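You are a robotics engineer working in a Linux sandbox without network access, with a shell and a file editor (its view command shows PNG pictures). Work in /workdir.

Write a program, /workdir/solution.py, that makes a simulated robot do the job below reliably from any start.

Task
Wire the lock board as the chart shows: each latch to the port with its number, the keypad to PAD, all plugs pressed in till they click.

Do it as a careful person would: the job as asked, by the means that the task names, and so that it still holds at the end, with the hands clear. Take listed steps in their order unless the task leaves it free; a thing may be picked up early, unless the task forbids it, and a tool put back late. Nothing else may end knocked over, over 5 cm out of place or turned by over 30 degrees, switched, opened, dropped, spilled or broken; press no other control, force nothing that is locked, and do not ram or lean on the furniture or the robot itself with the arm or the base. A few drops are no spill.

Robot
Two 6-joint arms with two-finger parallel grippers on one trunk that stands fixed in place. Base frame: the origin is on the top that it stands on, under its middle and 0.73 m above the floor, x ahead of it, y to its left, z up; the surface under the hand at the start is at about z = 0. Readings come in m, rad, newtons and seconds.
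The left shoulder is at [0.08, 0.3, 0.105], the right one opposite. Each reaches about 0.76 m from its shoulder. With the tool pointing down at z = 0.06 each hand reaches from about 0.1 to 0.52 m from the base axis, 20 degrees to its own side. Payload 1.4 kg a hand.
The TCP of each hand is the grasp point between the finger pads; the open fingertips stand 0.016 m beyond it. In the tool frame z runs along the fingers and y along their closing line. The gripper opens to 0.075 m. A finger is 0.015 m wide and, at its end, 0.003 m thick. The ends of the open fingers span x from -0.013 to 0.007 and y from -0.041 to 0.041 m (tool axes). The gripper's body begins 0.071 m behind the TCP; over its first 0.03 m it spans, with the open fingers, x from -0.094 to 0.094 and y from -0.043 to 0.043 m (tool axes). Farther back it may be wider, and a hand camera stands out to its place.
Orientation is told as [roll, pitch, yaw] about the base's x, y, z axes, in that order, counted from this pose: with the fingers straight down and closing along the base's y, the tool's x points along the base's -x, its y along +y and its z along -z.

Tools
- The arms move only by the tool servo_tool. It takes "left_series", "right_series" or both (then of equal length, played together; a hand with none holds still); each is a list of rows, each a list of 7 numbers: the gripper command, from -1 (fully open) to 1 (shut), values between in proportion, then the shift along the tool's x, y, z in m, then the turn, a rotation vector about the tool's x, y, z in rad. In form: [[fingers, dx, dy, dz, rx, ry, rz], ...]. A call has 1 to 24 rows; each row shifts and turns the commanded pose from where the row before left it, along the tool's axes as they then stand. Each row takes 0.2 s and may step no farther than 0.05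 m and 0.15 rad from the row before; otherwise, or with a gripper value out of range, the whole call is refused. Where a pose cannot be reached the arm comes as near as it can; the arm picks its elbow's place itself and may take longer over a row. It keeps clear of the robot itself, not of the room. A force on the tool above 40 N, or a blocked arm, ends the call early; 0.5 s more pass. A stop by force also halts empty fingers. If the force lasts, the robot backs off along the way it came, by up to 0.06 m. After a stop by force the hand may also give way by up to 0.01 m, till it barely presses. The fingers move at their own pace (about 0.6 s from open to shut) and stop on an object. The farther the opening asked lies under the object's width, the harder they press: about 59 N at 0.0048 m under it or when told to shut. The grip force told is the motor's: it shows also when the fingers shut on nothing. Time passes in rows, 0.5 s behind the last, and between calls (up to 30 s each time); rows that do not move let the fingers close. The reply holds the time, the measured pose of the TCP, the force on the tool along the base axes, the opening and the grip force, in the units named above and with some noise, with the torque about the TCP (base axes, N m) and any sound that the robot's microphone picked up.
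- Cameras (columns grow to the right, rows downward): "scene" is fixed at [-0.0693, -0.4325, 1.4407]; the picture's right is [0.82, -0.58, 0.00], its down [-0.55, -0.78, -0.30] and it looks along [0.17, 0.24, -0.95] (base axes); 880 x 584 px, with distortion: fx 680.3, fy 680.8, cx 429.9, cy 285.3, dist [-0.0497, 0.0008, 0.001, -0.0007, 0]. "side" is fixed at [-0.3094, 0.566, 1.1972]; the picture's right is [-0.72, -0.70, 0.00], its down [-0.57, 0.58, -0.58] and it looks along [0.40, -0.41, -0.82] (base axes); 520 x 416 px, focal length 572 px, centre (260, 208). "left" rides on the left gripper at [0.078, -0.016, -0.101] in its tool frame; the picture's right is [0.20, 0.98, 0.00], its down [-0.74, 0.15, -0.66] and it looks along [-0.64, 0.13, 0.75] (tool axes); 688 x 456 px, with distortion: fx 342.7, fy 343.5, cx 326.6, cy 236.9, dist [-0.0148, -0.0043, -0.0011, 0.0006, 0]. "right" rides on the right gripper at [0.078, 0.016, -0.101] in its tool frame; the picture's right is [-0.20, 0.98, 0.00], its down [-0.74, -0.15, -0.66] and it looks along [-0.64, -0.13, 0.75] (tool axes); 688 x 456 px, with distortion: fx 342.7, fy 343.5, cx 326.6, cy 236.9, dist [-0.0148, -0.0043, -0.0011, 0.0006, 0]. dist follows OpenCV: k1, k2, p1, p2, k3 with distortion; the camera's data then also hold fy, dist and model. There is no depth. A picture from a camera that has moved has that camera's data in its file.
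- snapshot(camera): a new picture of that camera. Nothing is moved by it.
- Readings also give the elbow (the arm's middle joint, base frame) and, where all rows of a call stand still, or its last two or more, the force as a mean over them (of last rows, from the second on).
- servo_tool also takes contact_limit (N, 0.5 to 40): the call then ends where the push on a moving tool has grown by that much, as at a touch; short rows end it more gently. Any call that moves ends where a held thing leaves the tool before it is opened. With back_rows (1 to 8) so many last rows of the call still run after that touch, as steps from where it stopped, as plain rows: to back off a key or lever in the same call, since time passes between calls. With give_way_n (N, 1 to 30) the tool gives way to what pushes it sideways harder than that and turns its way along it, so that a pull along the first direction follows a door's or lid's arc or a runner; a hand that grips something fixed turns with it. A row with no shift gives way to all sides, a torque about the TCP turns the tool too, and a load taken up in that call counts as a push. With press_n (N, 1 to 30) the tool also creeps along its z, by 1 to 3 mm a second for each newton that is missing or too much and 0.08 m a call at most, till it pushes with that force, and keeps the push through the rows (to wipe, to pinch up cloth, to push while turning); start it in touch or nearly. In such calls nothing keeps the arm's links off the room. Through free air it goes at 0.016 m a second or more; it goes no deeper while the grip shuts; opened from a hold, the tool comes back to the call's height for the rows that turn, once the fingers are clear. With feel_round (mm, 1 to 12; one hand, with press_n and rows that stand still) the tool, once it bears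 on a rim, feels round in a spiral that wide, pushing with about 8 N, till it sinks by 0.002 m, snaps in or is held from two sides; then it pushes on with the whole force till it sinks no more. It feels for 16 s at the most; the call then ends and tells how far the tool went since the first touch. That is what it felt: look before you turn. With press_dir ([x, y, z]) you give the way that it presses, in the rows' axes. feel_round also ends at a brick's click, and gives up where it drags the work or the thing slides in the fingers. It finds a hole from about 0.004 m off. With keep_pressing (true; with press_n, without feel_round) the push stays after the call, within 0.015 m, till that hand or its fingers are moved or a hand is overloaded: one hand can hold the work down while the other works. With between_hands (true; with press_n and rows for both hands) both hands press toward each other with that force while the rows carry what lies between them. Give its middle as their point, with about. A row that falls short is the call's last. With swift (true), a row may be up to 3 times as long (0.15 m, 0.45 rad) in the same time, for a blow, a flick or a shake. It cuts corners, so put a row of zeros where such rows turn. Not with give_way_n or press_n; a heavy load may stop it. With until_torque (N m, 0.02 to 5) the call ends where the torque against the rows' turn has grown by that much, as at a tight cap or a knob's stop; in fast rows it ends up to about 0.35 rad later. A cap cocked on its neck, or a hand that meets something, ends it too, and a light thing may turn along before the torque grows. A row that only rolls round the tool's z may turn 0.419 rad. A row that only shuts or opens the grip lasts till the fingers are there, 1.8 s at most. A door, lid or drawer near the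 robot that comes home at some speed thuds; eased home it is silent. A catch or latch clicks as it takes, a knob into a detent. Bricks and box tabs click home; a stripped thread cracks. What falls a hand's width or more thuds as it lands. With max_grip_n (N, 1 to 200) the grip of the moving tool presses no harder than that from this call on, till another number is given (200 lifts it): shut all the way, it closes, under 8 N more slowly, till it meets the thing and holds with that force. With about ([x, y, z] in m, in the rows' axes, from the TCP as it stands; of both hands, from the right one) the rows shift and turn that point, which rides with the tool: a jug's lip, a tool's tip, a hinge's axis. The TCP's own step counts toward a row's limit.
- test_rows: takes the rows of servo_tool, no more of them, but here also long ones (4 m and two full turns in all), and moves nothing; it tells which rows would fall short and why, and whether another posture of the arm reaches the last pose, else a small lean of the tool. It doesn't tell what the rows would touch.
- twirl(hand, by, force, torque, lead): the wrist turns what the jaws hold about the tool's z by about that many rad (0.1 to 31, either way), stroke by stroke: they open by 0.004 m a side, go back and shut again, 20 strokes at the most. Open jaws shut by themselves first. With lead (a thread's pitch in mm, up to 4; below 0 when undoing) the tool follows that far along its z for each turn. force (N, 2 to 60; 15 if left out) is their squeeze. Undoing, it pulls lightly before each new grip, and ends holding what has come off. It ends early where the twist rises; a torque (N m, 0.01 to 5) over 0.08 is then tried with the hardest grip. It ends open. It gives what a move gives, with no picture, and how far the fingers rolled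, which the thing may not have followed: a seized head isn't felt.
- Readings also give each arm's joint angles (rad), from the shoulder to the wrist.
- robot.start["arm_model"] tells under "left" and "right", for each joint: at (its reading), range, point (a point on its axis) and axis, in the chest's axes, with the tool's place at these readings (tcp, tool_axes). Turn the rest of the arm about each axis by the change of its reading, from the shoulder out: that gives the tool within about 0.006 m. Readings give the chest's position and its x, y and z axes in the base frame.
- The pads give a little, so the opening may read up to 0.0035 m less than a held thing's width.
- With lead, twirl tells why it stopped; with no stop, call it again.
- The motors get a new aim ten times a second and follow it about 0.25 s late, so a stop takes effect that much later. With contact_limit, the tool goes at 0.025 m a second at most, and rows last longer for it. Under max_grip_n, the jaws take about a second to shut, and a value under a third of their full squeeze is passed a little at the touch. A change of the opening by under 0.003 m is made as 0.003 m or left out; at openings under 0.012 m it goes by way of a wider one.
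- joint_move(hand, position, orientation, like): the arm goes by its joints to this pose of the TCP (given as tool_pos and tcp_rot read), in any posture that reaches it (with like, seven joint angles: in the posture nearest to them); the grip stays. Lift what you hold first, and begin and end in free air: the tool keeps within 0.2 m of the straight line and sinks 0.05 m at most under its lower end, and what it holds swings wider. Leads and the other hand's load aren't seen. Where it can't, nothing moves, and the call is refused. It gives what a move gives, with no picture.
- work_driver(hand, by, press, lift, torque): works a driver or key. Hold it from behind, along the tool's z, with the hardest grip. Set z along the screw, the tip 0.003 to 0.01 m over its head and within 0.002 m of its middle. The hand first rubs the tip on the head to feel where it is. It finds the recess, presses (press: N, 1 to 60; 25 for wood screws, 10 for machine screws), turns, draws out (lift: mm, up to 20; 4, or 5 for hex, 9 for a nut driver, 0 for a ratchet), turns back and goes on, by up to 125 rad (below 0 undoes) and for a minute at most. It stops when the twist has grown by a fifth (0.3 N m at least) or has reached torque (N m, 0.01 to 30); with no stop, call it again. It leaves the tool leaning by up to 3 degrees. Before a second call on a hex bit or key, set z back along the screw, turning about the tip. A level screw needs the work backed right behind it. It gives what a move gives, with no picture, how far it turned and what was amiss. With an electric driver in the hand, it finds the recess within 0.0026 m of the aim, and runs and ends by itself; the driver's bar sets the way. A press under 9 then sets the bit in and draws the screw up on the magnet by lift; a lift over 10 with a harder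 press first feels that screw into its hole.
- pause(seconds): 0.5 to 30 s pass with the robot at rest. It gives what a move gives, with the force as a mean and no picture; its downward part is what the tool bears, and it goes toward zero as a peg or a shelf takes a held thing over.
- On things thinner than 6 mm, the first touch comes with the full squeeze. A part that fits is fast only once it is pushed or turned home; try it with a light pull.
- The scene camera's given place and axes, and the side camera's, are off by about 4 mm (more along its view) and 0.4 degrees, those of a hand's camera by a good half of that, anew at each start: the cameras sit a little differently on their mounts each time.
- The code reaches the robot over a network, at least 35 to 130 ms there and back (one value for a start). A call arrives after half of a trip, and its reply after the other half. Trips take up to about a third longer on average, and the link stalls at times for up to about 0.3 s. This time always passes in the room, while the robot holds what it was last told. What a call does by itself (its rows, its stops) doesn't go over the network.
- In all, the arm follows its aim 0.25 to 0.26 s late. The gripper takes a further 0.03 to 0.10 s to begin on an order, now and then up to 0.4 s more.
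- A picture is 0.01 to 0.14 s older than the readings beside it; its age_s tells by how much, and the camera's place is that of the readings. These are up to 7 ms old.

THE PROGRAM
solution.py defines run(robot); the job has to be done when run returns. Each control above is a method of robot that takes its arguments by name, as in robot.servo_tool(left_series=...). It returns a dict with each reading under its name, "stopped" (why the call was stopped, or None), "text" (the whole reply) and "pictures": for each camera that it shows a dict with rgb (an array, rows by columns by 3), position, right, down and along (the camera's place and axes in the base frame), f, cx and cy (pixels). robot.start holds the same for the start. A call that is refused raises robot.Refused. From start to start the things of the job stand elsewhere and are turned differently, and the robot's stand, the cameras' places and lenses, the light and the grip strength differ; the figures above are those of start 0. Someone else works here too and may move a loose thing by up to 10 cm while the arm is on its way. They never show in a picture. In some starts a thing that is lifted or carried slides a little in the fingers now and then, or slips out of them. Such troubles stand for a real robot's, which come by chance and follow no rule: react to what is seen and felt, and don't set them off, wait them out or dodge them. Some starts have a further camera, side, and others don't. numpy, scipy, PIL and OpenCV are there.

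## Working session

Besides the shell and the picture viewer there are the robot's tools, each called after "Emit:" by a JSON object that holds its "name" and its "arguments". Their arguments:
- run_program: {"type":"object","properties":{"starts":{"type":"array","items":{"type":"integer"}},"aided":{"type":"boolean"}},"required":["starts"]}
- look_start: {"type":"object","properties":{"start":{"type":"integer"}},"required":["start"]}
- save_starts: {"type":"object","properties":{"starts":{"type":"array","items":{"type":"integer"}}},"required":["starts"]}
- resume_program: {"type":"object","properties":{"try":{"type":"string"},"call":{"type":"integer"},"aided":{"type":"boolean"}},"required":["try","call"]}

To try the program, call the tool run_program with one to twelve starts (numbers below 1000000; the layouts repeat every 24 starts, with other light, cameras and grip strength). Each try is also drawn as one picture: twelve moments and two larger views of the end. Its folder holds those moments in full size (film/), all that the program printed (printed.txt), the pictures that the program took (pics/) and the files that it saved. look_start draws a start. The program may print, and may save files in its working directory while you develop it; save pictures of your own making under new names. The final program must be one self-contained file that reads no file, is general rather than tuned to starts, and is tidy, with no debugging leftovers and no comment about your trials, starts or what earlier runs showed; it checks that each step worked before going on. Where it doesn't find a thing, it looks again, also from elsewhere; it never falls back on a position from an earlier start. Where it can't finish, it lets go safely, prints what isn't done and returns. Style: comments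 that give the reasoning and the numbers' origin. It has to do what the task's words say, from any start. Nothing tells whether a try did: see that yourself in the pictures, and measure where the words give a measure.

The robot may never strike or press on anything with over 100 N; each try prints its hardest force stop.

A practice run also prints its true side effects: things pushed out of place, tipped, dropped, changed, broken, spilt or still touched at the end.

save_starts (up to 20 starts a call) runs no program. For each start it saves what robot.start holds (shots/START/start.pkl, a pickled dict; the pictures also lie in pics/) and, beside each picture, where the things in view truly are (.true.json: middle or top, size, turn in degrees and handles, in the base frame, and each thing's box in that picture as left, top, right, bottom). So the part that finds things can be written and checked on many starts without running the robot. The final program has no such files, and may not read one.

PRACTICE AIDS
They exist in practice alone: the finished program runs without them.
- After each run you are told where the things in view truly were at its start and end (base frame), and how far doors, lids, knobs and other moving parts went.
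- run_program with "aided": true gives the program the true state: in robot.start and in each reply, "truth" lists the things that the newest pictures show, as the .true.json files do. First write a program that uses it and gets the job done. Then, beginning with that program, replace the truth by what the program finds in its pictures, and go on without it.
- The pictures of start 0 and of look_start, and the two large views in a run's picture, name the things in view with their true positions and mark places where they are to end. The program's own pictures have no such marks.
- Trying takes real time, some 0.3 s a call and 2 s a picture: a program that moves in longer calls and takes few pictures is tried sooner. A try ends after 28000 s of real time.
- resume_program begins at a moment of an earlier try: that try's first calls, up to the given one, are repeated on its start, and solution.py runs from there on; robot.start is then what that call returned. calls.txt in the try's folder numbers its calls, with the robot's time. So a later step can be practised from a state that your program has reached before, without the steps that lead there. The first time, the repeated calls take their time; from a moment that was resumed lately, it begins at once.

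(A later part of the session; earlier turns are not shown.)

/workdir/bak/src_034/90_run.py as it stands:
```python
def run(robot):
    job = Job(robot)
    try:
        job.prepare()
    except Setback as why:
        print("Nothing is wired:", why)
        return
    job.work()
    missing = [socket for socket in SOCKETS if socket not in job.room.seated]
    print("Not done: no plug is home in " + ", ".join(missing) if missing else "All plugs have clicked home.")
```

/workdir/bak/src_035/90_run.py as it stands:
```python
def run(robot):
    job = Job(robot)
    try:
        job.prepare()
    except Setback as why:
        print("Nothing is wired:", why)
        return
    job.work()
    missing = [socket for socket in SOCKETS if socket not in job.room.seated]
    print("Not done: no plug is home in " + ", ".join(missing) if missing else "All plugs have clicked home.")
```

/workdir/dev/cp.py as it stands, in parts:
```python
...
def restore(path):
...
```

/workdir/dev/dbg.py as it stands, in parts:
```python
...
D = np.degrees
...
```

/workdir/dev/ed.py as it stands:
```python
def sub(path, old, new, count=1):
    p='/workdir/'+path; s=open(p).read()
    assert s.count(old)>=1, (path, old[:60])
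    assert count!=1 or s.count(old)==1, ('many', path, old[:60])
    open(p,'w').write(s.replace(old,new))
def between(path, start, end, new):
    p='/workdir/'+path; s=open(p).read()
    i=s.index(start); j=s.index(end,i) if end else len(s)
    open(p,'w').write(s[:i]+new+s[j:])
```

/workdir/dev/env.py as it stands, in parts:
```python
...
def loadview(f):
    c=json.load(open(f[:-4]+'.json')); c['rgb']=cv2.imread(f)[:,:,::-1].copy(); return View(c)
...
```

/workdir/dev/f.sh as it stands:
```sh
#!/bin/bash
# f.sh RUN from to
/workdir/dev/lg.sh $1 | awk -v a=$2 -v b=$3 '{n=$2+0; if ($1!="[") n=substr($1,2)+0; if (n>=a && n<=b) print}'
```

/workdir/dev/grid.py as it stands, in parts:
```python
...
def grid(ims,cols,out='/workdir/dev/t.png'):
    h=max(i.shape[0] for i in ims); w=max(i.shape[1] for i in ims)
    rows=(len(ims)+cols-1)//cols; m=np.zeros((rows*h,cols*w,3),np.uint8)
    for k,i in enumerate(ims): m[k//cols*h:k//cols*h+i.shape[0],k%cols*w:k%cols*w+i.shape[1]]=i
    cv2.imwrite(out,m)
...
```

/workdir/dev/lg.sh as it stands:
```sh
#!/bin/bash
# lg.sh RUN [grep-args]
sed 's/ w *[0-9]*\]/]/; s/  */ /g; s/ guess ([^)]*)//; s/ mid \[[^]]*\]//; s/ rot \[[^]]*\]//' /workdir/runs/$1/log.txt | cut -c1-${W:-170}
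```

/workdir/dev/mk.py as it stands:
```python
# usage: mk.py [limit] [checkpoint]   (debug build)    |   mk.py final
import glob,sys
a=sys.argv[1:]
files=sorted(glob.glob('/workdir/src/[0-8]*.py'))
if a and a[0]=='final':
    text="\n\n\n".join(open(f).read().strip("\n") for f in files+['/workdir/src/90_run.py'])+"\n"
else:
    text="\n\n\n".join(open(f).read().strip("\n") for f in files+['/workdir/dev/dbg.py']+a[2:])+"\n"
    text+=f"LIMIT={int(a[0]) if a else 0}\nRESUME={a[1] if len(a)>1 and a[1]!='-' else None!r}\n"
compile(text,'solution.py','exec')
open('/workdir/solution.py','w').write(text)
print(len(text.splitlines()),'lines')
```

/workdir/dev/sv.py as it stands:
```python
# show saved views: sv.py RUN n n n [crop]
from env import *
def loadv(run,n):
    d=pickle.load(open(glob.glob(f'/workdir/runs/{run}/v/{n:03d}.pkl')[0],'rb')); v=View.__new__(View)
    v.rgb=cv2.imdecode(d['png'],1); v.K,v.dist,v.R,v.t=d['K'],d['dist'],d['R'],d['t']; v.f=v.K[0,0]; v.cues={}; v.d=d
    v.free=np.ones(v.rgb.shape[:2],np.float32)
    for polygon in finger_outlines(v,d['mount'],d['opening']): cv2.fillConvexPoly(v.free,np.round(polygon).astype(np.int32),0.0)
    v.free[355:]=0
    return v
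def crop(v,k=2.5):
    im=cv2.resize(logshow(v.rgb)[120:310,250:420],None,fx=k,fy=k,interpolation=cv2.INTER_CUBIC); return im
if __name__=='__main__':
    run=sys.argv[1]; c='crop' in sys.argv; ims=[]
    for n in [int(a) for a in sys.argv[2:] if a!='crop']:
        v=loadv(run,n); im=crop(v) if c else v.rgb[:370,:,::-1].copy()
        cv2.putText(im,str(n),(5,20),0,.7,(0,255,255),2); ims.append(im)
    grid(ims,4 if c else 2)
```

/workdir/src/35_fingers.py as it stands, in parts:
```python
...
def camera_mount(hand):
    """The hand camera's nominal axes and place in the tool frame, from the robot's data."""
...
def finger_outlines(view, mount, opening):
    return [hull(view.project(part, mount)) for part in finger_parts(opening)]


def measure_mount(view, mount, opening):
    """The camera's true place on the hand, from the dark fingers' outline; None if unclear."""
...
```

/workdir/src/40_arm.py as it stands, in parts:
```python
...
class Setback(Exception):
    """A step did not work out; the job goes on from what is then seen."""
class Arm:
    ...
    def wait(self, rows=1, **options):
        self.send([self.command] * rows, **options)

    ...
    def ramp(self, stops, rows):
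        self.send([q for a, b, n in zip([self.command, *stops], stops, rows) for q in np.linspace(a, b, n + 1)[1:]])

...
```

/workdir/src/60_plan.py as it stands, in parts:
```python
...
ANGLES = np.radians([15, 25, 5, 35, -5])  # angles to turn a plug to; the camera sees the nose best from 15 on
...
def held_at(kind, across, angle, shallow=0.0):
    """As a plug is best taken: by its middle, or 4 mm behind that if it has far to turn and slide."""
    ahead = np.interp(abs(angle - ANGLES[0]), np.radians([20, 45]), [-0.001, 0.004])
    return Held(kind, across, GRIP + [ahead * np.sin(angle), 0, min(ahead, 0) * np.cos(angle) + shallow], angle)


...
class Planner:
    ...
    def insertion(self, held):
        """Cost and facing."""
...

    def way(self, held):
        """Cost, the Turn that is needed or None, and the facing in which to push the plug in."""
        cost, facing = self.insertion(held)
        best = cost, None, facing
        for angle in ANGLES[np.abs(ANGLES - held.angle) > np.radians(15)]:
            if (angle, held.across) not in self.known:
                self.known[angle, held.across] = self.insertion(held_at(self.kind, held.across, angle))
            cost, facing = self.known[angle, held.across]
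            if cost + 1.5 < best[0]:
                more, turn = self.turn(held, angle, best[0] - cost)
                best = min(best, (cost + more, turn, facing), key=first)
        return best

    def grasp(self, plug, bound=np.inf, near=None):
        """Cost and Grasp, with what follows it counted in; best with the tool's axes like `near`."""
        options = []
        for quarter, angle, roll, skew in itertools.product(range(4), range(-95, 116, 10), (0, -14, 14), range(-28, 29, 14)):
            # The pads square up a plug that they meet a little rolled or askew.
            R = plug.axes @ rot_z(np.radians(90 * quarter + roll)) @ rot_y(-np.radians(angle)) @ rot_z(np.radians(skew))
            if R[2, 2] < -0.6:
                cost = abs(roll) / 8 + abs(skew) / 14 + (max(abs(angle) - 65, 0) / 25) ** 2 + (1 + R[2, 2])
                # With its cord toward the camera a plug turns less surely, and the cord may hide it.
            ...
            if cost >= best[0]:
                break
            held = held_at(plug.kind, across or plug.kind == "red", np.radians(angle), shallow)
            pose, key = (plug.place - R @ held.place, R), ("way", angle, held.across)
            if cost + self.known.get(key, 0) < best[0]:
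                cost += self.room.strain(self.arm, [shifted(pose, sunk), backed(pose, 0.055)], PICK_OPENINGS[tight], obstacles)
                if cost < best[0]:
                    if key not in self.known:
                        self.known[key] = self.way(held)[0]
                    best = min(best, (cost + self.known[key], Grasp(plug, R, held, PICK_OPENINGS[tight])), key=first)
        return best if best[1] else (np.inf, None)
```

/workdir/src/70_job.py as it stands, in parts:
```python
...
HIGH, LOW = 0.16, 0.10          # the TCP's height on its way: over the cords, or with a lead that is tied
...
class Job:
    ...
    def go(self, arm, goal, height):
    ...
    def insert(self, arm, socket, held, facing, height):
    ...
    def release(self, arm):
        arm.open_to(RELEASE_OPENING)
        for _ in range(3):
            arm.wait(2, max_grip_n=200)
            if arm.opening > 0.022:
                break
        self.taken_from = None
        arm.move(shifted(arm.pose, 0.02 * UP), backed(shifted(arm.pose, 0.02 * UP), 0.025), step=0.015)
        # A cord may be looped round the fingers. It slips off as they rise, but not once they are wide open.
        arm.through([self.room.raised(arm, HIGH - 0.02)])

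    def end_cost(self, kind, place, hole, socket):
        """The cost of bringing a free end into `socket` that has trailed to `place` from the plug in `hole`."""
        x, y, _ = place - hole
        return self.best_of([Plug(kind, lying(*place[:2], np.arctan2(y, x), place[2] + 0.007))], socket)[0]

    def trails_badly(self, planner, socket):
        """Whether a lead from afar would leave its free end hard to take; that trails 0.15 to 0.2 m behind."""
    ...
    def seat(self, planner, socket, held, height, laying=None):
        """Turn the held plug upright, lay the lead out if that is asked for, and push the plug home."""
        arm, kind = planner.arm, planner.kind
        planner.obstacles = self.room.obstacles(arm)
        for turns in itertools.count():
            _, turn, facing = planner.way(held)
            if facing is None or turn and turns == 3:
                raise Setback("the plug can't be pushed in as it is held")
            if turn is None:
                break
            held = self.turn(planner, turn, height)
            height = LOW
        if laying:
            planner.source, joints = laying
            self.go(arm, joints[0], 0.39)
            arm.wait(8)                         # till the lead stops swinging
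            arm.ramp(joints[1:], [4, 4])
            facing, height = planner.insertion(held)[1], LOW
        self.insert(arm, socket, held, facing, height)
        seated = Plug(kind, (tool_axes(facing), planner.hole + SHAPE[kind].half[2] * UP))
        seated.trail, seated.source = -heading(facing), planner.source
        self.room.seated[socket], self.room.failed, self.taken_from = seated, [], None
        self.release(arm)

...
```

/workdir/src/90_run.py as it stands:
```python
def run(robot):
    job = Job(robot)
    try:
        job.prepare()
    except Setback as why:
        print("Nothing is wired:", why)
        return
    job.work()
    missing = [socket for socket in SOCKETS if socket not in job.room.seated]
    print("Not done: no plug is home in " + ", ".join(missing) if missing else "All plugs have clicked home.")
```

```bash
cd /workdir/dev; cat > e.py <<'E'
from ed import *
between('src/70_job.py','''        for turns in itertools.count():
            _, turn, facing''','''        self.insert(arm, socket, held, facing, height)''','''        for _ in range(3):
            _, turn = planner.way(held)
            if turn:
                held, height = self.turn(planner, turn, height), LOW
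        if laying:
            planner.source, joints = laying
        _, facing = planner.insertion(held)
        if facing is None:
            raise Setback("the plug can't be pushed in as it is held")
        if laying:
            self.go(arm, joints[0], 0.39)
            arm.wait(8)                         # till the lead stops swinging
            arm.ramp(joints[1:], [4, 4])
            height = LOW
''')
between('src/60_plan.py','''    def way(self, held):''','''    def grasp(self''','''    def way(self, held):
        """Cost, and the Turn that is best made before the plug is pushed in, if any."""
        best = self.insertion(held)[0], None
        for angle in ANGLES[np.abs(ANGLES - held.angle) > np.radians(15)]:
            key = "insertion", angle, held.across
            if key not in self.known:
                self.known[key] = self.insertion(held_at(self.kind, held.across, angle))[0]
            more, turn = self.turn(held, angle, best[0] - self.known[key])
            best = min(best, (self.known[key] + more, turn), key=first)
        return best

''')
sub('src/60_plan.py','self.known[key] = self.way(held)[0]','self.known[key] = self.way(held_at(plug.kind, held.across, held.angle))[0]')
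E
python3 e.py; sed -n '/def turn(self, held/,/def way/p' ../src/60_plan.py; cat cp.py; cat > t1.py <<'E'
from cp import *
import time
for run,c in (('036_start24',323),('036_start24',693),('036_start24',159)):
    job=restore(f'/workdir/runs/{run}/cp{c:04d}.pkl',None)
    planner,socket,held,height=job.pending[:4]
    t=time.time(); r=planner.way(held); print(r[0],r[1] and D(r[1].angle),time.time()-t)
E
python3 t1.py
```

```text
    def turn(self, held, angle, bound):
        """Cost and Turn, if there is one under the bound."""
        plate, best = self.room.plate, (bound, None)
        anywhere = 1 + turn_risk(held) + abs(angle - held.angle) / 0.6
        for (x, y, way), skew in itertools.product(wall_spots(), (0, -20, 20)):
            spot = plate.point(x, y)
            detour = norm(spot - self.source) + norm(self.hole - spot) - norm(self.hole - self.source)
            cost = anywhere + 8 * detour + abs(skew) / 25
            if cost < best[0]:
                turn = Turn(held, angle, spot, plate.yaw + np.radians(way + skew))
                start, end = turn.pose(held, held, 0.006), turned(held, angle)
                poses = [start, turn.pose(end, end), shifted(start, 0.035 * UP)]
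                cost += self.room.strain(self.arm, poses, 0.015, self.obstacles)
                best = min(best, (cost, turn), key=first)
        return best if best[1] else (np.inf, None)

    def way(self, held):
from sv import *
def restore(path):
    data, calls, n = pickle.load(open('/workdir/runs/'+path, "rb")); made = {}
    def live(o):
        if isinstance(o, tuple) and len(o) == 4 and isinstance(o[0], str) and o[0] == "OBJ":
            if o[2] not in made:
                cls = globals()[o[1]]; made[o[2]] = cls.__new__(cls); made[o[2]].__dict__.update({'ground': 0.0} if cls is Plug else {}, **live(o[3]))
            return made[o[2]]
        if isinstance(o, dict): return {k: live(v) for k, v in o.items()}
        if isinstance(o, list): return [live(v) for v in o]
        return o
    return live(data)
def at_view(job, run, n):
    v=loadv(run,n); a=job.arms[v.d['hand']]; a.q=v.d['q']; a.command=v.d['command']; a.error=v.d['error']; a.opening=v.d['opening']; return a,vTraceback (most recent call last):
  File "/workdir/dev/t1.py", line 4, in <module>
    job=restore(f'/workdir/runs/{run}/cp{c:04d}.pkl',None)
TypeError: restore() takes 1 positional argument but 2 were given
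```

```bash
cd /workdir/dev; sed -i "s#restore(f'/workdir/runs/{run}/cp{c:04d}.pkl',None)#restore(f'{run}/cp{c:04d}.pkl')#" t1.py; python3 -W error t1.py; cd ..; python3 dev/mk.py 0; rm -rf bak/src_037; cp -r src bak/src_037
```

```text
4.852707436530952 25.0 0.17850923538208008
7.000963116278067 25.0 0.09840178489685059
4.950058603161348 25.0 0.12360453605651855
2281 lines
Exception ignored in: <_io.FileIO name='/workdir/src/10_base.py' mode='rb' closefd=True>
Traceback (most recent call last):
  File "/workdir/dev/env.py", line 2, in <module>
    for _f in sorted(glob.glob('/workdir/src/[0-8]*.py')): exec(compile(open(_f).read(),_f,'exec'))
ResourceWarning: unclosed file <_io.TextIOWrapper name='/workdir/src/10_base.py' mode='r' encoding='UTF-8'>
Exception ignored in: <_io.FileIO name='/workdir/src/20_plate.py' mode='rb' closefd=True>
Traceback (most recent call last):
  File "/workdir/dev/env.py", line 2, in <module>
    for _f in sorted(glob.glob('/workdir/src/[0-8]*.py')): exec(compile(open(_f).read(),_f,'exec'))
ResourceWarning: unclosed file <_io.TextIOWrapper name='/workdir/src/20_plate.py' mode='r' encoding='UTF-8'>
Exception ignored in: <_io.FileIO name='/workdir/src/30_plug.py' mode='rb' closefd=True>
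Traceback (most recent call last):
  File "/workdir/dev/env.py", line 2, in <module>
    for _f in sorted(glob.glob('/workdir/src/[0-8]*.py')): exec(compile(open(_f).read(),_f,'exec'))
ResourceWarning: unclosed file <_io.TextIOWrapper name='/workdir/src/30_plug.py' mode='r' encoding='UTF-8'>
Exception ignored in: <_io.FileIO name='/workdir/src/33_cord.py' mode='rb' closefd=True>
Traceback (most recent call last):
  File "/workdir/dev/env.py", line 2, in <module>
    for _f in sorted(glob.glob('/workdir/src/[0-8]*.py')): exec(compile(open(_f).read(),_f,'exec'))
ResourceWarning: unclosed file <_io.TextIOWrapper name='/workdir/src/33_cord.py' mode='r' encoding='UTF-8'>
Exception ignored in: <_io.FileIO name='/workdir/src/35_fingers.py' mode='rb' closefd=True>
Traceback (most recent call last):
  File "/workdir/dev/env.py", line 2, in <module>
    for _f in sorted(glob.glob('/workdir/src/[0-8]*.py')): exec(compile(open(_f).read(),_f,'exec'))
ResourceWarning: unclosed file <_io.TextIOWrapper name='/workdir/src/35_fingers.py' mode='r' encoding='UTF-8'>
Exception ignored in: <_io.FileIO name='/workdir/src/40_arm.py' mode='rb' closefd=True>
Traceback (most recent call last):
  File "/workdir/dev/env.py", line 2, in <module>
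    for _f in sorted(glob.glob('/workdir/src/[0-8]*.py')): exec(compile(open(_f).read(),_f,'exec'))
ResourceWarning: unclosed file <_io.TextIOWrapper name='/workdir/src/40_arm.py' mode='r' encoding='UTF-8'>
Exception ignored in: <_io.FileIO name='/workdir/src/50_room.py' mode='rb' closefd=True>
Traceback (most recent call last):
  File "/workdir/dev/env.py", line 2, in <module>
    for _f in sorted(glob.glob('/workdir/src/[0-8]*.py')): exec(compile(open(_f).read(),_f,'exec'))
ResourceWarning: unclosed file <_io.TextIOWrapper name='/workdir/src/50_room.py' mode='r' encoding='UTF-8'>
Exception ignored in: <_io.FileIO name='/workdir/src/60_plan.py' mode='rb' closefd=True>
Traceback (most recent call last):
  File "/workdir/dev/env.py", line 2, in <module>
    for _f in sorted(glob.glob('/workdir/src/[0-8]*.py')): exec(compile(open(_f).read(),_f,'exec'))
ResourceWarning: unclosed file <_io.TextIOWrapper name='/workdir/src/60_plan.py' mode='r' encoding='UTF-8'>
Exception ignored in: <_io.FileIO name='/workdir/src/70_job.py' mode='rb' closefd=True>
Traceback (most recent call last):
  File "/workdir/dev/env.py", line 2, in <module>
    for _f in sorted(glob.glob('/workdir/src/[0-8]*.py')): exec(compile(open(_f).read(),_f,'exec'))
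ResourceWarning: unclosed file <_io.TextIOWrapper name='/workdir/src/70_job.py' mode='r' encoding='UTF-8'>
Exception ignored in: <_io.FileIO name='/workdir/runs/036_start24/cp0323.pkl' mode='rb' closefd=True>
Traceback (most recent call last):
  File "/workdir/dev/cp.py", line 3, in restore
    data, calls, n = pickle.load(open('/workdir/runs/'+path, "rb")); made = {}
ResourceWarning: unclosed file <_io.BufferedReader name='/workdir/runs/036_start24/cp0323.pkl'>
Exception ignored in: <_io.FileIO name='/workdir/runs/036_start24/cp0693.pkl' mode='rb' closefd=True>
Traceback (most recent call last):
  File "/workdir/dev/cp.py", line 3, in restore
    data, calls, n = pickle.load(open('/workdir/runs/'+path, "rb")); made = {}
ResourceWarning: unclosed file <_io.BufferedReader name='/workdir/runs/036_start24/cp0693.pkl'>
Exception ignored in: <_io.FileIO name='/workdir/runs/036_start24/cp0159.pkl' mode='rb' closefd=True>
Traceback (most recent call last):
  File "/workdir/dev/cp.py", line 3, in restore
    data, calls, n = pickle.load(open('/workdir/runs/'+path, "rb")); made = {}
ResourceWarning: unclosed file <_io.BufferedReader name='/workdir/runs/036_start24/cp0159.pkl'>
```

Emit:
{"name": "run_program", "arguments": {"starts": [42,36,38,34]}}

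```text
start 42: the program ran to its end; ended at 1607 s after 1035 calls; force stops 1, the hardest at 44 N; side effects: lock plug5a is still touched; lock red lead5 is still touched; picture: runs/038_start42/film.png
truly, at the start (base frame, m): red lead middle [0.189, 0.42, 0.003]; red plug middle [0.157, 0.328, 0.007], turned -5.0 degrees; red plug middle [0.205, 0.324, 0.007], turned -5.0 degrees; red lead middle [0.241, -0.344, 0.004]; red plug middle [0.238, -0.247, 0.007], turned -165.0 degrees; red plug middle [0.192, -0.26, 0.007], turned -164.0 degrees; red lead middle [0.337, 0.422, 0.003]; red plug middle [0.302, 0.332, 0.007], turned -7.0 degrees; red plug middle [0.35, 0.326, 0.007], turned -7.0 degrees; red lead middle [0.33, -0.321, 0.003]; red plug middle [0.354, -0.228, 0.007], turned 180.0 degrees; red plug middle [0.306, -0.228, 0.007], turned 180.0 degrees; red lead middle [0.409, 0.471, 0.003]; red plug middle [0.412, 0.375, 0.007], turned 16.0 degrees; red plug middle [0.458, 0.388, 0.007], turned 16.0 degrees; red lead middle [0.398, -0.351, 0.003]
truly, at the end (base frame, m): red lead middle [0.189, 0.42, 0.003]; red plug middle [0.157, 0.328, 0.007], turned -5.0 degrees; red plug middle [0.205, 0.324, 0.007], turned -5.0 degrees; red lead middle [0.236, -0.342, 0.003]; red plug middle [0.234, -0.243, 0.007], turned -169.0 degrees; red plug middle [0.192, -0.26, 0.007], turned -164.0 degrees; red lead middle [0.337, 0.422, 0.003]; red plug middle [0.302, 0.332, 0.007], turned -7.0 degrees; red plug middle [0.35, 0.326, 0.007], turned -7.0 degrees; red lead middle [0.285, -0.411, 0.003]; red plug middle [0.295, -0.326, 0.007], turned -173.0 degrees; red plug middle [0.279, -0.311, 0.007], turned 180.0 degrees; red lead middle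 [0.409, 0.471, 0.003]; red plug middle [0.412, 0.375, 0.007], turned 16.0 degrees; red plug middle [0.458, 0.388, 0.007], turned 16.0 degrees; red lead middle [0.448, -0.032, 0.03]
Setback: the plug sits badly in the fingers
Setback: the plug can't be pushed in as it is held
Setback: the plug can't be pushed in as it is held
Setback: the right arm was stopped: stopped in row 4 (right hand): the held thing left the tool; the commanded pose is now the measured one
Setback: the plug does not click into PAD
Setback: the plug is no longer where it was
Setback: the plug does not click into PAD
Setback: the plug does not click into PAD
Setback: the plug sits badly in the fingers
Setback: the plug can't be pushed in as it is held
Setback: the plug sits badly in the fingers
Setback: the plug sits badly in the fingers
Setback: the fingers hold no plug by its body
seated 3 t 1607.3 wall 2903

start 36: the program ran to its end; ended at 1131 s after 636 calls; force stops 3, the hardest at 45 N; side effects: lock plug5b is still touched; lock blue lead6 is still touched; picture: runs/038_start36/film.png
truly, at the start (base frame, m): red lead middle [0.125, 0.557, 0.003]; red plug middle [0.067, 0.48, 0.007], turned -22.0 degrees; red plug middle [0.112, 0.461, 0.007], turned -22.0 degrees; red lead middle [0.187, -0.21, 0.003]; red plug middle [0.205, -0.114, 0.007], turned -176.0 degrees; red plug middle [0.157, -0.117, 0.007], turned -176.0 degrees; red lead middle [0.257, 0.57, 0.003]; red plug middle [0.231, 0.476, 0.007], turned -1.0 degrees; red plug middle [0.279, 0.475, 0.007], turned -1.0 degrees; red lead middle [0.288, -0.183, 0.003]; red plug middle [0.312, -0.089, 0.007], turned 180.0 degrees; red plug middle [0.264, -0.089, 0.007], turned 180.0 degrees; red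 lead middle [0.355, 0.569, 0.003]; red plug middle [0.316, 0.48, 0.007], turned -9.0 degrees; red plug middle [0.364, 0.472, 0.007], turned -9.0 degrees; red lead middle [0.434, -0.164, 0.003]
truly, at the end (base frame, m): red lead middle [0.125, 0.557, 0.003]; red plug middle [0.067, 0.48, 0.007], turned -22.0 degrees; red plug middle [0.112, 0.461, 0.007], turned -22.0 degrees; red lead middle [0.404, 0.134, 0.04]; red plug middle [0.34, 0.055, 0.032], turned 16.0 degrees; red plug middle [0.399, 0.177, 0.033], turned -155.0 degrees; red lead middle [0.257, 0.57, 0.003]; red plug middle [0.231, 0.476, 0.007], turned -1.0 degrees; red plug middle [0.279, 0.475, 0.007], turned -1.0 degrees; red lead middle [0.41, 0.15, 0.031]; red plug middle [0.42, 0.055, 0.033], turned -1.0 degrees; red plug middle [0.359, 0.233, 0.032], turned -139.0 degrees; red lead middle [0.355, 0.569, 0.003]; red plug middle [0.316, 0.48, 0.007], turned -9.0 degrees; red plug middle [0.364, 0.472, 0.007], turned -9.0 degrees; red lead middle [0.315, 0.139, 0.032]
Setback: the plug is no longer where it was
Setback: the fingers hold no plug by its body
Setback: the plug is no longer where it was
Setback: the plug is no longer where it was
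Setback: the plug does not click into port 6
Setback: the fingers hold no plug by its body
Setback: the fingers hold no plug by its body
Setback: the fingers hold no plug by its body
Setback: the fingers hold no plug by its body
Setback: the fingers hold no plug by its body
seated 7 t 1131.2 wall 1975

start 38: the program ran to its end; ended at 1254 s after 837 calls; force stops 1, the hardest at 40 N; side effects: none; picture: runs/038_start38/film.png
truly, at the start (base frame, m): red lead middle [0.144, 0.527, 0.003]; red plug middle [0.104, 0.439, 0.007], turned -10.0 degrees; red plug middle [0.151, 0.431, 0.007], turned -10.0 degrees; red lead middle [0.181, -0.09, 0.003]; red plug middle [0.163, 0.005, 0.007], turned -155.0 degrees; red plug middle [0.119, -0.015, 0.007], turned -155.0 degrees; red lead middle [0.339, 0.655, 0.003]; red plug middle [0.294, 0.57, 0.007], turned -17.0 degrees; red plug middle [0.339, 0.558, 0.007], turned -16.0 degrees; red lead middle [0.289, -0.112, 0.003]; red plug middle [0.321, -0.021, 0.007], turned 175.0 degrees; red plug middle [0.273, -0.017, 0.007], turned 175.0 degrees; red lead middle [0.429, 0.641, 0.003]; red plug middle [0.389, 0.555, 0.007], turned -14.0 degrees; red plug middle [0.43, 0.544, 0.007], turned -6.0 degrees; red lead middle [0.427, -0.169, 0.003]
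truly, at the end (base frame, m): red lead middle [0.449, 0.147, 0.076]; red plug middle [0.45, 0.227, 0.031], turned 105.0 degrees; red plug middle [0.39, 0.105, 0.032], turned 165.0 degrees; red lead middle [0.386, 0.327, 0.05]; red plug middle [0.39, 0.405, 0.031], turned -165.0 degrees; red plug middle [0.366, 0.283, 0.031], turned 149.0 degrees; red lead middle [0.473, 0.351, 0.116]; red plug middle [0.45, 0.283, 0.031], turned -30.0 degrees; red plug middle [0.47, 0.405, 0.031], turned -15.0 degrees; red lead middle [0.447, 0.217, 0.067]; red plug middle [0.47, 0.106, 0.032], turned -165.0 degrees; red plug middle [0.408, 0.283, 0.031], turned -150.0 degrees; red lead middle [0.381, 0.329, 0.102]; red plug middle [0.31, 0.405, 0.031], turned -30.0 degrees; red plug middle [0.409, 0.228, 0.032], turned -60.0 degrees; red lead middle [0.355, 0.202, 0.054]
Setback: the plug can't be taken as it lies
Setback: the plug can't be pushed in as it is held
The plug has come out of latch 4
The plug has come out of port 4
seated 14 t 1254.0 wall 2388

start 34: the program ran to its end; ended at 1168 s after 783 calls; force stops 1, the hardest at 40 N; side effects: none; picture: runs/038_start34/film.png
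truly, at the start (base frame, m): red lead middle [0.227, 0.368, 0.003]; red plug middle [0.215, 0.272, 0.007], turned 7.0 degrees; red plug middle [0.263, 0.278, 0.007], turned 7.0 degrees; red lead middle [0.235, -0.446, 0.005]; red plug middle [0.264, -0.354, 0.007], turned 178.0 degrees; red plug middle [0.217, -0.35, 0.007], turned 176.0 degrees; red lead middle [0.338, 0.372, 0.003]; red plug middle [0.309, 0.279, 0.007], turned -4.0 degrees; red plug middle [0.357, 0.276, 0.007], turned -4.0 degrees; red lead middle [0.317, -0.42, 0.003]; red plug middle [0.358, -0.332, 0.007], turned 169.0 degrees; red plug middle [0.31, -0.323, 0.007], turned 169.0 degrees; red lead middle [0.494, 0.317, 0.003]; red plug middle [0.458, 0.228, 0.007], turned -8.0 degrees; red plug middle [0.505, 0.221, 0.007], turned -8.0 degrees; red lead middle [0.484, -0.438, 0.003]
truly, at the end (base frame, m): red lead middle [0.375, 0.07, 0.044]; red plug middle [0.366, -0.017, 0.031], turned 180.0 degrees; red plug middle [0.39, 0.105, 0.032], turned -61.0 degrees; red lead middle [0.462, -0.157, 0.048]; red plug middle [0.45, -0.073, 0.031], turned 151.0 degrees; red plug middle [0.39, -0.195, 0.031], turned 120.0 degrees; red lead middle [0.485, 0.024, 0.097]; red plug middle [0.451, -0.017, 0.032], turned -90.0 degrees; red plug middle [0.47, 0.105, 0.031], turned -45.0 degrees; red lead middle [0.463, -0.106, 0.061]; red plug middle [0.47, -0.195, 0.032], turned -134.0 degrees; red plug middle [0.408, -0.017, 0.031], turned -104.0 degrees; red lead middle [0.357, 0.024, 0.078]; red plug middle [0.31, 0.105, 0.031], turned -104.0 degrees; red plug middle [0.408, -0.073, 0.032], turned -60.0 degrees; red lead middle [0.321, -0.11, 0.045]
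Setback: the right arm was stopped: stopped in row 4 (right hand): the held thing left the tool; the commanded pose is now the measured one
The plug has come out of latch 1
Setback: the plug is no longer where it was
Setback: the plug is no longer where it was
seated 14 t 1167.7 wall 2167
```

```bash
cd /workdir; W=150 dev/lg.sh 038_start42 | grep "CONNECT\|RECOVER\|!! .*stopped s\|pop\|LAY\|TURN\|INSERT\|plate" | sed 's/<run_path>.Setback: //' | cut -c1-140
```

```text
[ 0 0.0] plate score 0.36 [396.3 48.3 18. ] 0.0
[ 3 5.8] plate score 0.16 [398.8 49.6 18. ] 0.0
[ 3 5.8] plate [396.3 48.3 18. ] 0.0 chart (np.float64(-200.0), np.float64(250.0)) spots 507 mounts [array([ 78.6, -16.9, -101.6]), array([ 
[ 3 5.8] === CONNECT blue keypad PAD
[ 5 10.3] plate score 0.32 [412.8 60.4 18. ] 0.0
[ 21 41.2] TURN (x-6.0 y0.5 z17.4 a79) -> 25 at [-112. -132. 18.] way [ 0. -1. 0.] tilts [-26.7 -20. ]
[ 51 81.6] RECOVER the plug sits badly in the fingers
[ 57 92.0] === CONNECT blue keypad PAD
[ 71 108.4] TURN (x-4.1 y1.2 z15.2 a74) -> 15 at [ -32. -132. 18.] way [ 0. -1. 0.] tilts [-22.2 -10. ]
[ 133 187.8] RECOVER the plug can't be pushed in as it is held
[ 139 199.5] === CONNECT blue keypad PAD
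[ 153 216.4] TURN (x-3.5 y0.6 z15.8 a76) -> 15 at [ -80.5 -202. 18. ] way [-0.3 0.9 0. ] tilts [-24.2 -10. ]
[ 205 279.1] RECOVER the plug can't be pushed in as it is held
[ 211 288.6] === CONNECT blue keypad PAD
[ 222 302.1] TURN (x1.4 y1.9 z12.9 a66) -> 15 at [-112. -132. 18.] way [ 0. -1. 0.] tilts [-14.3 -10. ]
[ 242 333.7] !! servo_tool heard None stopped stopped in row 4 (right hand): the held thing left the tool; the commanded pose is now the mea
[ 243 334.5] RECOVER the right arm was stopped: stopped in row 4 (right hand): the held thing left the tool; the commanded pose is
[ 246 338.3] === CONNECT blue PAD keypad
[ 259 360.3] plate score 0.35 [402.3 50.6 18. ] -2.0
[ 274 388.3] LAYING [-260. -50. 2.]
[ 274 388.3] TURN (x-1.9 y1.4 z12.1 a70) -> 15 at [-104. -40. 18.] way [ 0.9 -0.3 0. ] tilts [-17.7 -10. ]
[ 301 443.4] INSERT PAD (x-7.4 y0.4 z19.8 a29) facing 270
[ 338 498.3] RECOVER the plug does not click into PAD
[ 344 506.4] === CONNECT blue PAD keypad
[ 347 518.3] RECOVER the plug is no longer where it was
[ 350 522.0] === CONNECT blue PAD keypad
[ 375 564.5] INSERT PAD (x0.1 y2.2 z10.5 a28) facing 270
[ 403 608.4] RECOVER the plug does not click into PAD
[ 405 610.4] !! servo_tool heard None stopped stopped in row 3 (right hand): the force on the tool passed its limit at 44 N (the readings ar
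[ 409 615.0] === CONNECT blue PAD keypad
[ 427 645.5] TURN (x12.4 y-0.6 z13.3 a63) -> 25 at [-112. 132. 18.] way [0. 1. 0.] tilts [-20. -20.]
[ 441 663.7] INSERT PAD (x7.5 y0.0 z20.3 a38) facing 90
[ 509 773.7] RECOVER the plug does not click into PAD
[ 515 783.2] === CONNECT blue keypad PAD
[ 542 844.4] TURN (x1.5 y-0.0 z10.0 a75 n) -> 25 at [-80. -70. 18.] way [0. 1. 0.] tilts [-23.1 -20. ]
[ 566 873.8] INSERT keypad (x-8.2 y-0.1 z15.4 a33 n) facing 180
[ 579 895.3] === CONNECT blue PAD keypad
[ 594 921.7] TURN (x-3.6 y0.7 z23.6 a68) -> 25 at [-112. -132. 18.] way [ 0. -1. 0.] tilts [-20. -20.]
[ 654 996.8] TURN (x-4.2 y-0.4 z31.7 a60) -> 25 at [-80. 70. 18.] way [ 0. -1. 0.] tilts [-20. -20.]
[ 717 1068.5] RECOVER the plug sits badly in the fingers
[ 723 1078.4] === CONNECT blue PAD keypad
[ 744 1119.5] TURN (x4.9 y-0.0 z12.7 a78 n) -> 25 at [-80. -70. 18.] way [0. 1. 0.] tilts [-25.7 -20. ]
[ 765 1146.5] INSERT PAD (x-3.7 y-0.2 z21.9 a45 n) facing 180
[ 793 1191.1] === CONNECT red latch 2 port 2
[ 812 1226.6] TURN (x-5.0 y0.7 z18.5 a47) -> 25 at [ 88. -180. 18.] way [-1. 0. 0.] tilts [-20. -20.]
[ 825 1243.7] INSERT latch 2 (x-3.4 y1.7 z14.6 a43) facing 150
[ 872 1311.5] === CONNECT red port 2 latch 2
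[ 890 1340.4] RECOVER the plug can't be pushed in as it is held
[ 896 1348.8] === CONNECT red port 2 latch 2
[ 913 1377.5] RECOVER the plug sits badly in the fingers
[ 919 1385.5] === CONNECT red port 2 latch 2
[ 937 1415.7] RECOVER the plug sits badly in the fingers
[ 943 1423.5] === CONNECT red port 2 latch 2
[ 943 1423.5] LAYOUT latch 2 port 2
[ 943 1423.5] LAYING [-20. -10. 18.]
[ 954 1450.0] !! servo_tool heard pop stopped None
[ 962 1464.5] INSERT latch 2 (x-2.2 y1.6 z16.2 a27 n) facing 255
[1013 1543.7] === CONNECT red port 2 latch 2
[1025 1578.3] LAYOUT latch 2 port 2
[1025 1578.3] LAYING [-20. -10. 18.]
[1035 1607.3] RECOVER (last) the fingers hold no plug by its body
```

View /workdir/runs/038_start42/film.png

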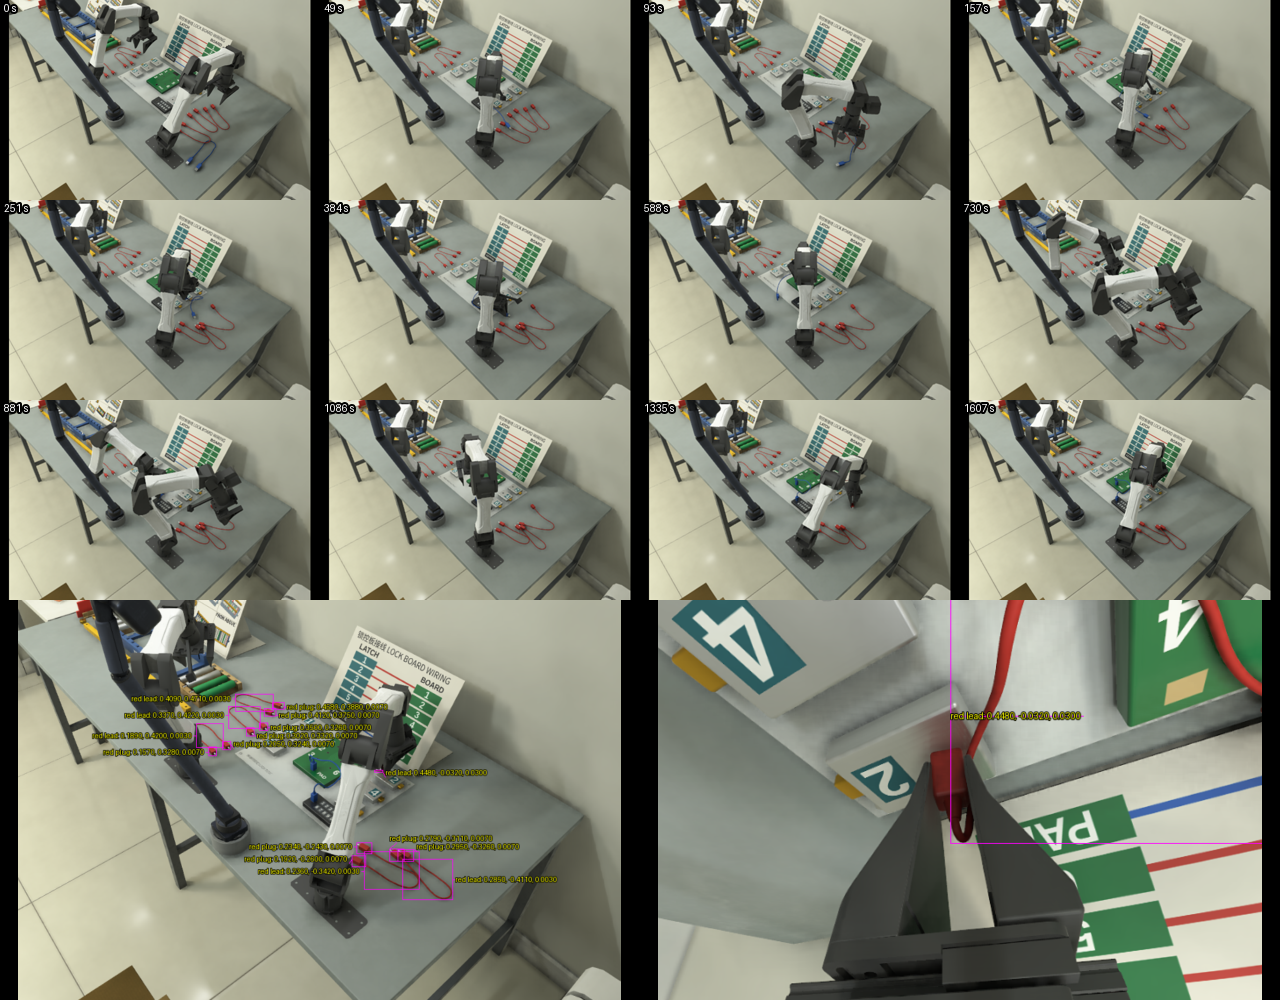

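```bash
cd /workdir; sed -n 3p runs/038_start42/log.txt | cut -c100-; for r in 038_start3[468] 036_start24; do grep -h mounts runs/$r/log.txt 2>/dev/null; done; grep -h mounts runs/038_start3*/log.txt | sed 's/.*mounts//'; W=170 dev/f.sh 038_start42 5 51 | grep -v "settled\|cp source" | cut -c1-150
```

```text
ts 507 mounts [array([  78.6,  -16.9, -101.6]), array([  78.2,   16.2, -101.3])]
[   3    5.7 w  10] plate [406.7 -38.8  18. ] 0.0 chart (np.float64(-285.0), np.float64(165.0)) spots 154 mounts [array([ 78.6, -12.7, -98.8]), array([  80. ,   19. , -102.1])]
[   3    6.1 w   9] plate [369.8 200.4  18. ] 0.0 chart (np.float64(-195.0), np.float64(255.0)) spots 865 mounts [array([  78.8,  -16.8, -102.2]), array([ 78.7,  14.5, -97.6])]
[   3    6.2 w  10] plate [408.4 258.7  18. ] 0.0 chart (np.float64(-180.0), np.float64(270.0)) spots 332 mounts [array([  82.7,  -17.7, -105.8]), array([  76.9,   14.3, -101.8])]
[   3    5.1 w   7] plate [409.5 -42.8  18. ] 0.0 chart (np.float64(-160.0), np.float64(290.0)) spots 366 mounts [array([ 74.2, -18.1, -96.7]), array([  79.5,   18.2, -101.8])]
 [array([ 78.6, -12.7, -98.8]), array([  80. ,   19. , -102.1])]
 [array([  78.8,  -16.8, -102.2]), array([ 78.7,  14.5, -97.6])]
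 [array([  82.7,  -17.7, -105.8]), array([  76.9,   14.3, -101.8])]
[ 5 10.3] plate score 0.32 [412.8 60.4 18. ] 0.0
[ 5 10.3] v1 right [ -26.1 -155.6 161.2] f90 t44 r-1 marks 22 d[-13.2 -9.1 -7.2] 
[ 7 13.6] v2 right [-286.7 -69.5 158.2] f150 t45 r0 marks 0 d[0. 0. 0.] 
[ 7 13.6] plugs (0.0s) 
[ 9 19.1] v3 right [-211.9 -487.5 134.4] f30 t15 r-0 marks 0 d[0. 0. 0.] 
[ 9 19.1] plugs (0.2s) b[-300.7 -476.9 9.3] hd-173 tl90 y0.0 q0.92; b[-295.4 -524.7 8.3] hd-172 tl90 y0.0 q0.90
[ 11 20.9] v4 right [-159.1 -478.1 135. ] f30 t15 r-0 marks 0 d[0. 0. 0.] 
[ 11 20.9] plugs (0.1s) b[-291.9 -525.3 8.5] hd-172 tl90 y0.0 q0.92; b[-297.9 -477.5 8.6] hd-173 tl90 y0.0 q0.90
[ 11 20.9] best of 2: 11.3 b[-291.9 -525.3 8.5] hd-172 tl90 y0.0 q0.92 right [-286.9 -524.4 16. ] f-172 t15 r-2
[ 14 32.7] v5 right [-274.2 -520.2 68.2] f-172 t16 r-1 marks 0 d[0. 0. 0.] 
[ 14 32.7] plugs (0.1s) b[-299.3 -520.4 7.7] hd-171 tl90 y0.0 q0.94; b[-306.2 -472.5 8.5] hd-172 tl90 y0.0 q0.93
[ 14 32.7] track b[-299.3 -520.4 7.7] hd-171 tl90 y0.0 q0.94 
[ 14 32.7] grasp 6.1 [-294.4 -519.6 15.2] f-171 t15 r-0 (x2.9 y0.0 z8.5 a75) 0.032
[ 16 34.7] v6 right [-289.9 -519.7 32.9] f-171 t15 r-0 marks 0 d[0. 0. 0.] 
[ 16 34.7] track b[-300.3 -520.2 8.9] hd-172 tl91 y0.0 q0.90 
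[ 21 41.2] v7 right [-295.5 -520.5 66.1] f-171 t15 r-0 marks 0 d[0. 0. 0.] 
[ 21 41.2] held (x-2.5 y0.5 z13.1 a87) q0.37 span 15.0 tip [-320.7 -524. 58.1] 
[ 21 41.2] held (x-6.0 y0.5 z17.4 a79) q0.59 span 15.0 tip [-318.9 -523.8 49.4] 
[ 21 41.2] best of 1: 9.3 b[-207.6 -240.8 7. ] hd-106 tl90 y0.0 q1.00 right [-206. -235.6 16.4] f-106 t15 r0
[ 21 41.2] best of 1: 9.8 b[-221.8 -288.8 7. ] hd-106 tl90 y0.0 q1.00 right [-219.9 -282.2 15.4] f-106 t25 r0
[ 21 41.2] TURN (x-6.0 y0.5 z17.4 a79) -> 25 at [-112. -132. 18.] way [ 0. -1. 0.] tilts [-26.7 -20. ]
[ 23 49.3] v8 right [-106.5 -117.3 57.3] f-91 t-26 r0 marks 19 d[6. 3.3 0.1] 
[ 23 49.3] held (x-6.4 y0.5 z18.0 a78) q0.51 span 15.0 tip [-107.3 -123.3 28.5] 
[ 23 49.3] held (x-6.6 y0.4 z18.2 a78) q0.50 span 15.0 tip [-107.2 -123.1 28.4] 
[ 26 52.5] v9 right [-106.6 -119.6 81.6] f-119 t-26 r1 marks 14 d[ 2. -0.9 -0.3] 
[ 26 52.5] held (x-5.9 y0.7 z17.5 a78) q0.57 span 15.0 tip [-110.7 -124.8 52.9] 
[ 26 52.5] held (x-6.2 y0.6 z17.8 a78) q0.56 span 15.0 tip [-110.5 -124.4 52.7] 
[ 30 58.8] bear [ 0. -4. 0.] aim [-112. -137.7 12.2] got [-113.9 -146.7 9.4] F [0.2 2.7 0.5]
[ 32 59.9] v10 right [-114.8 -136.7 53.1] f-91 t-23 r1 marks 28 d[ 1.3 1.3 -0.2] 
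[ 32 59.9] held (x-8.0 y0.1 z17.4 a92) q0.50 span 14.9 tip [-115.4 -145.8 31.1] 
[ 32 59.9] held (x-7.9 y0.1 z17.3 a93) q0.54 span 14.9 tip [-115.4 -146. 31.6] 
[ 35 63.0] v11 right [-115.9 -139. 78.6] f-119 t-23 r1 marks 16 d[ 1.7 -0.6 0.1] 
[ 35 63.0] held (x-6.8 y0.2 z18.2 a95) q0.54 span 14.9 tip [-121.6 -147.7 56.9] 
[ 35 63.0] held (x-6.6 y0.2 z17.9 a96) q0.58 span 14.9 tip [-121.7 -148. 57.3] 
[ 38 68.1] bear [ 0. -1.3 0. ] aim [-112. -138.6 16. ] got [-115.7 -141.9 15.1] F [ 1.8 3.8 -0.6]
[ 40 69.3] v12 right [-115.9 -130. 56.3] f-90 t-26 r2 marks 24 d[0.4 1.1 0.7] 
[ 40 69.3] held (x-8.3 y-0.1 z18.3 a112) q0.28 span 14.9 tip [-116.2 -139.6 41.7] 
[ 40 69.3] held (x-7.7 y-0.0 z17.5 a113) q0.33 span 14.9 tip [-116.3 -140.4 42.6] 
[ 43 72.4] v13 right [-116.1 -131. 81.1] f-119 t-25 r2 marks 18 d[ 1.5 -1.1 -0.1] 
[ 43 72.4] held (x-7.3 y-0.2 z19.2 a101) q0.43 span 14.9 tip [-121.2 -139.1 60.7] 
[ 43 72.4] held (x-9.2 y-0.0 z18.0 a117) q0.71 span 14.9 tip [-120.8 -138.8 69.7] 
[ 46 77.6] bear [ 0. -0.3 0. ] aim [-112. -134.2 18.3] got [-112.5 -133.8 17.2] F [ 1.5 2.5 -2. ]
[ 48 78.6] v14 right [-113.4 -121.3 44.9] f-90 t-27 r1 marks 24 d[0. 1.6 0.2] 
[ 48 78.6] held (x-14.3 y0.0 z22.2 a82) q0.00 span 14.9 tip [-113.8 -119.1 17.3] 
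[ 48 78.6] held (x-13.9 y0.0 z27.2 a62) q0.00 span 14.9 tip [-113.9 -111.1 6.4] 
[ 51 81.6] v15 right [-114. -122.6 71. ] f-119 t-26 r1 marks 16 d[ 0.7 -1. -0.2] 
[ 51 81.6] held (x-13.5 y0.0 z22.2 a82) q0.00 span 14.9 tip [-113.8 -121.2 43. ] 
[ 51 81.6] held (x-19.3 y0.0 z27.2 a62) q0.00 span 14.9 tip [-107.5 -109.2 34.9] 
[ 51 81.6] RECOVER <run_path>.Setback: the plug sits badly in the fingers
```

```bash
cd /workdir/dev; cat > t1.py <<'E'
from sv import *
v0=loadview('../runs/038_start42/pics/000_right.png')
ims=[]
m=camera_mount('right')
print(measure_mount(v0,m,0.0752))
def draw(v,mount,op):
    im=v.rgb[:,:,::-1].copy()
    for o in finger_outlines(v,mount,op): cv2.polylines(im,[(o*8).astype(np.int32)],True,(0,255,0),1,cv2.LINE_AA,3)
    return im
ims.append(draw(v0,m,0.0752))
for n in range(1,9):
    v=loadv('038_start42',n); r=measure_mount(v,m,v.d['opening']); print(n,v.d['opening'],r is not None and r*1000)
    if n in (3,7,8): ims.append(draw(v,m,v.d['opening']))
grid(ims,2)
E
python3 t1.py
```

```text
None
1 0.075 False
2 0.075 False
3 0.075 [ 75.6577  13.6201 -99.918 ]
4 0.075 [ 75.683   13.6157 -99.9621]
5 0.0325 [  75.7348   13.6827 -100.2289]
6 0.0325 False
7 0.014 [  76.8716   13.9077 -102.0481]
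8 0.014 [  76.3963   13.7943 -101.1511]
```

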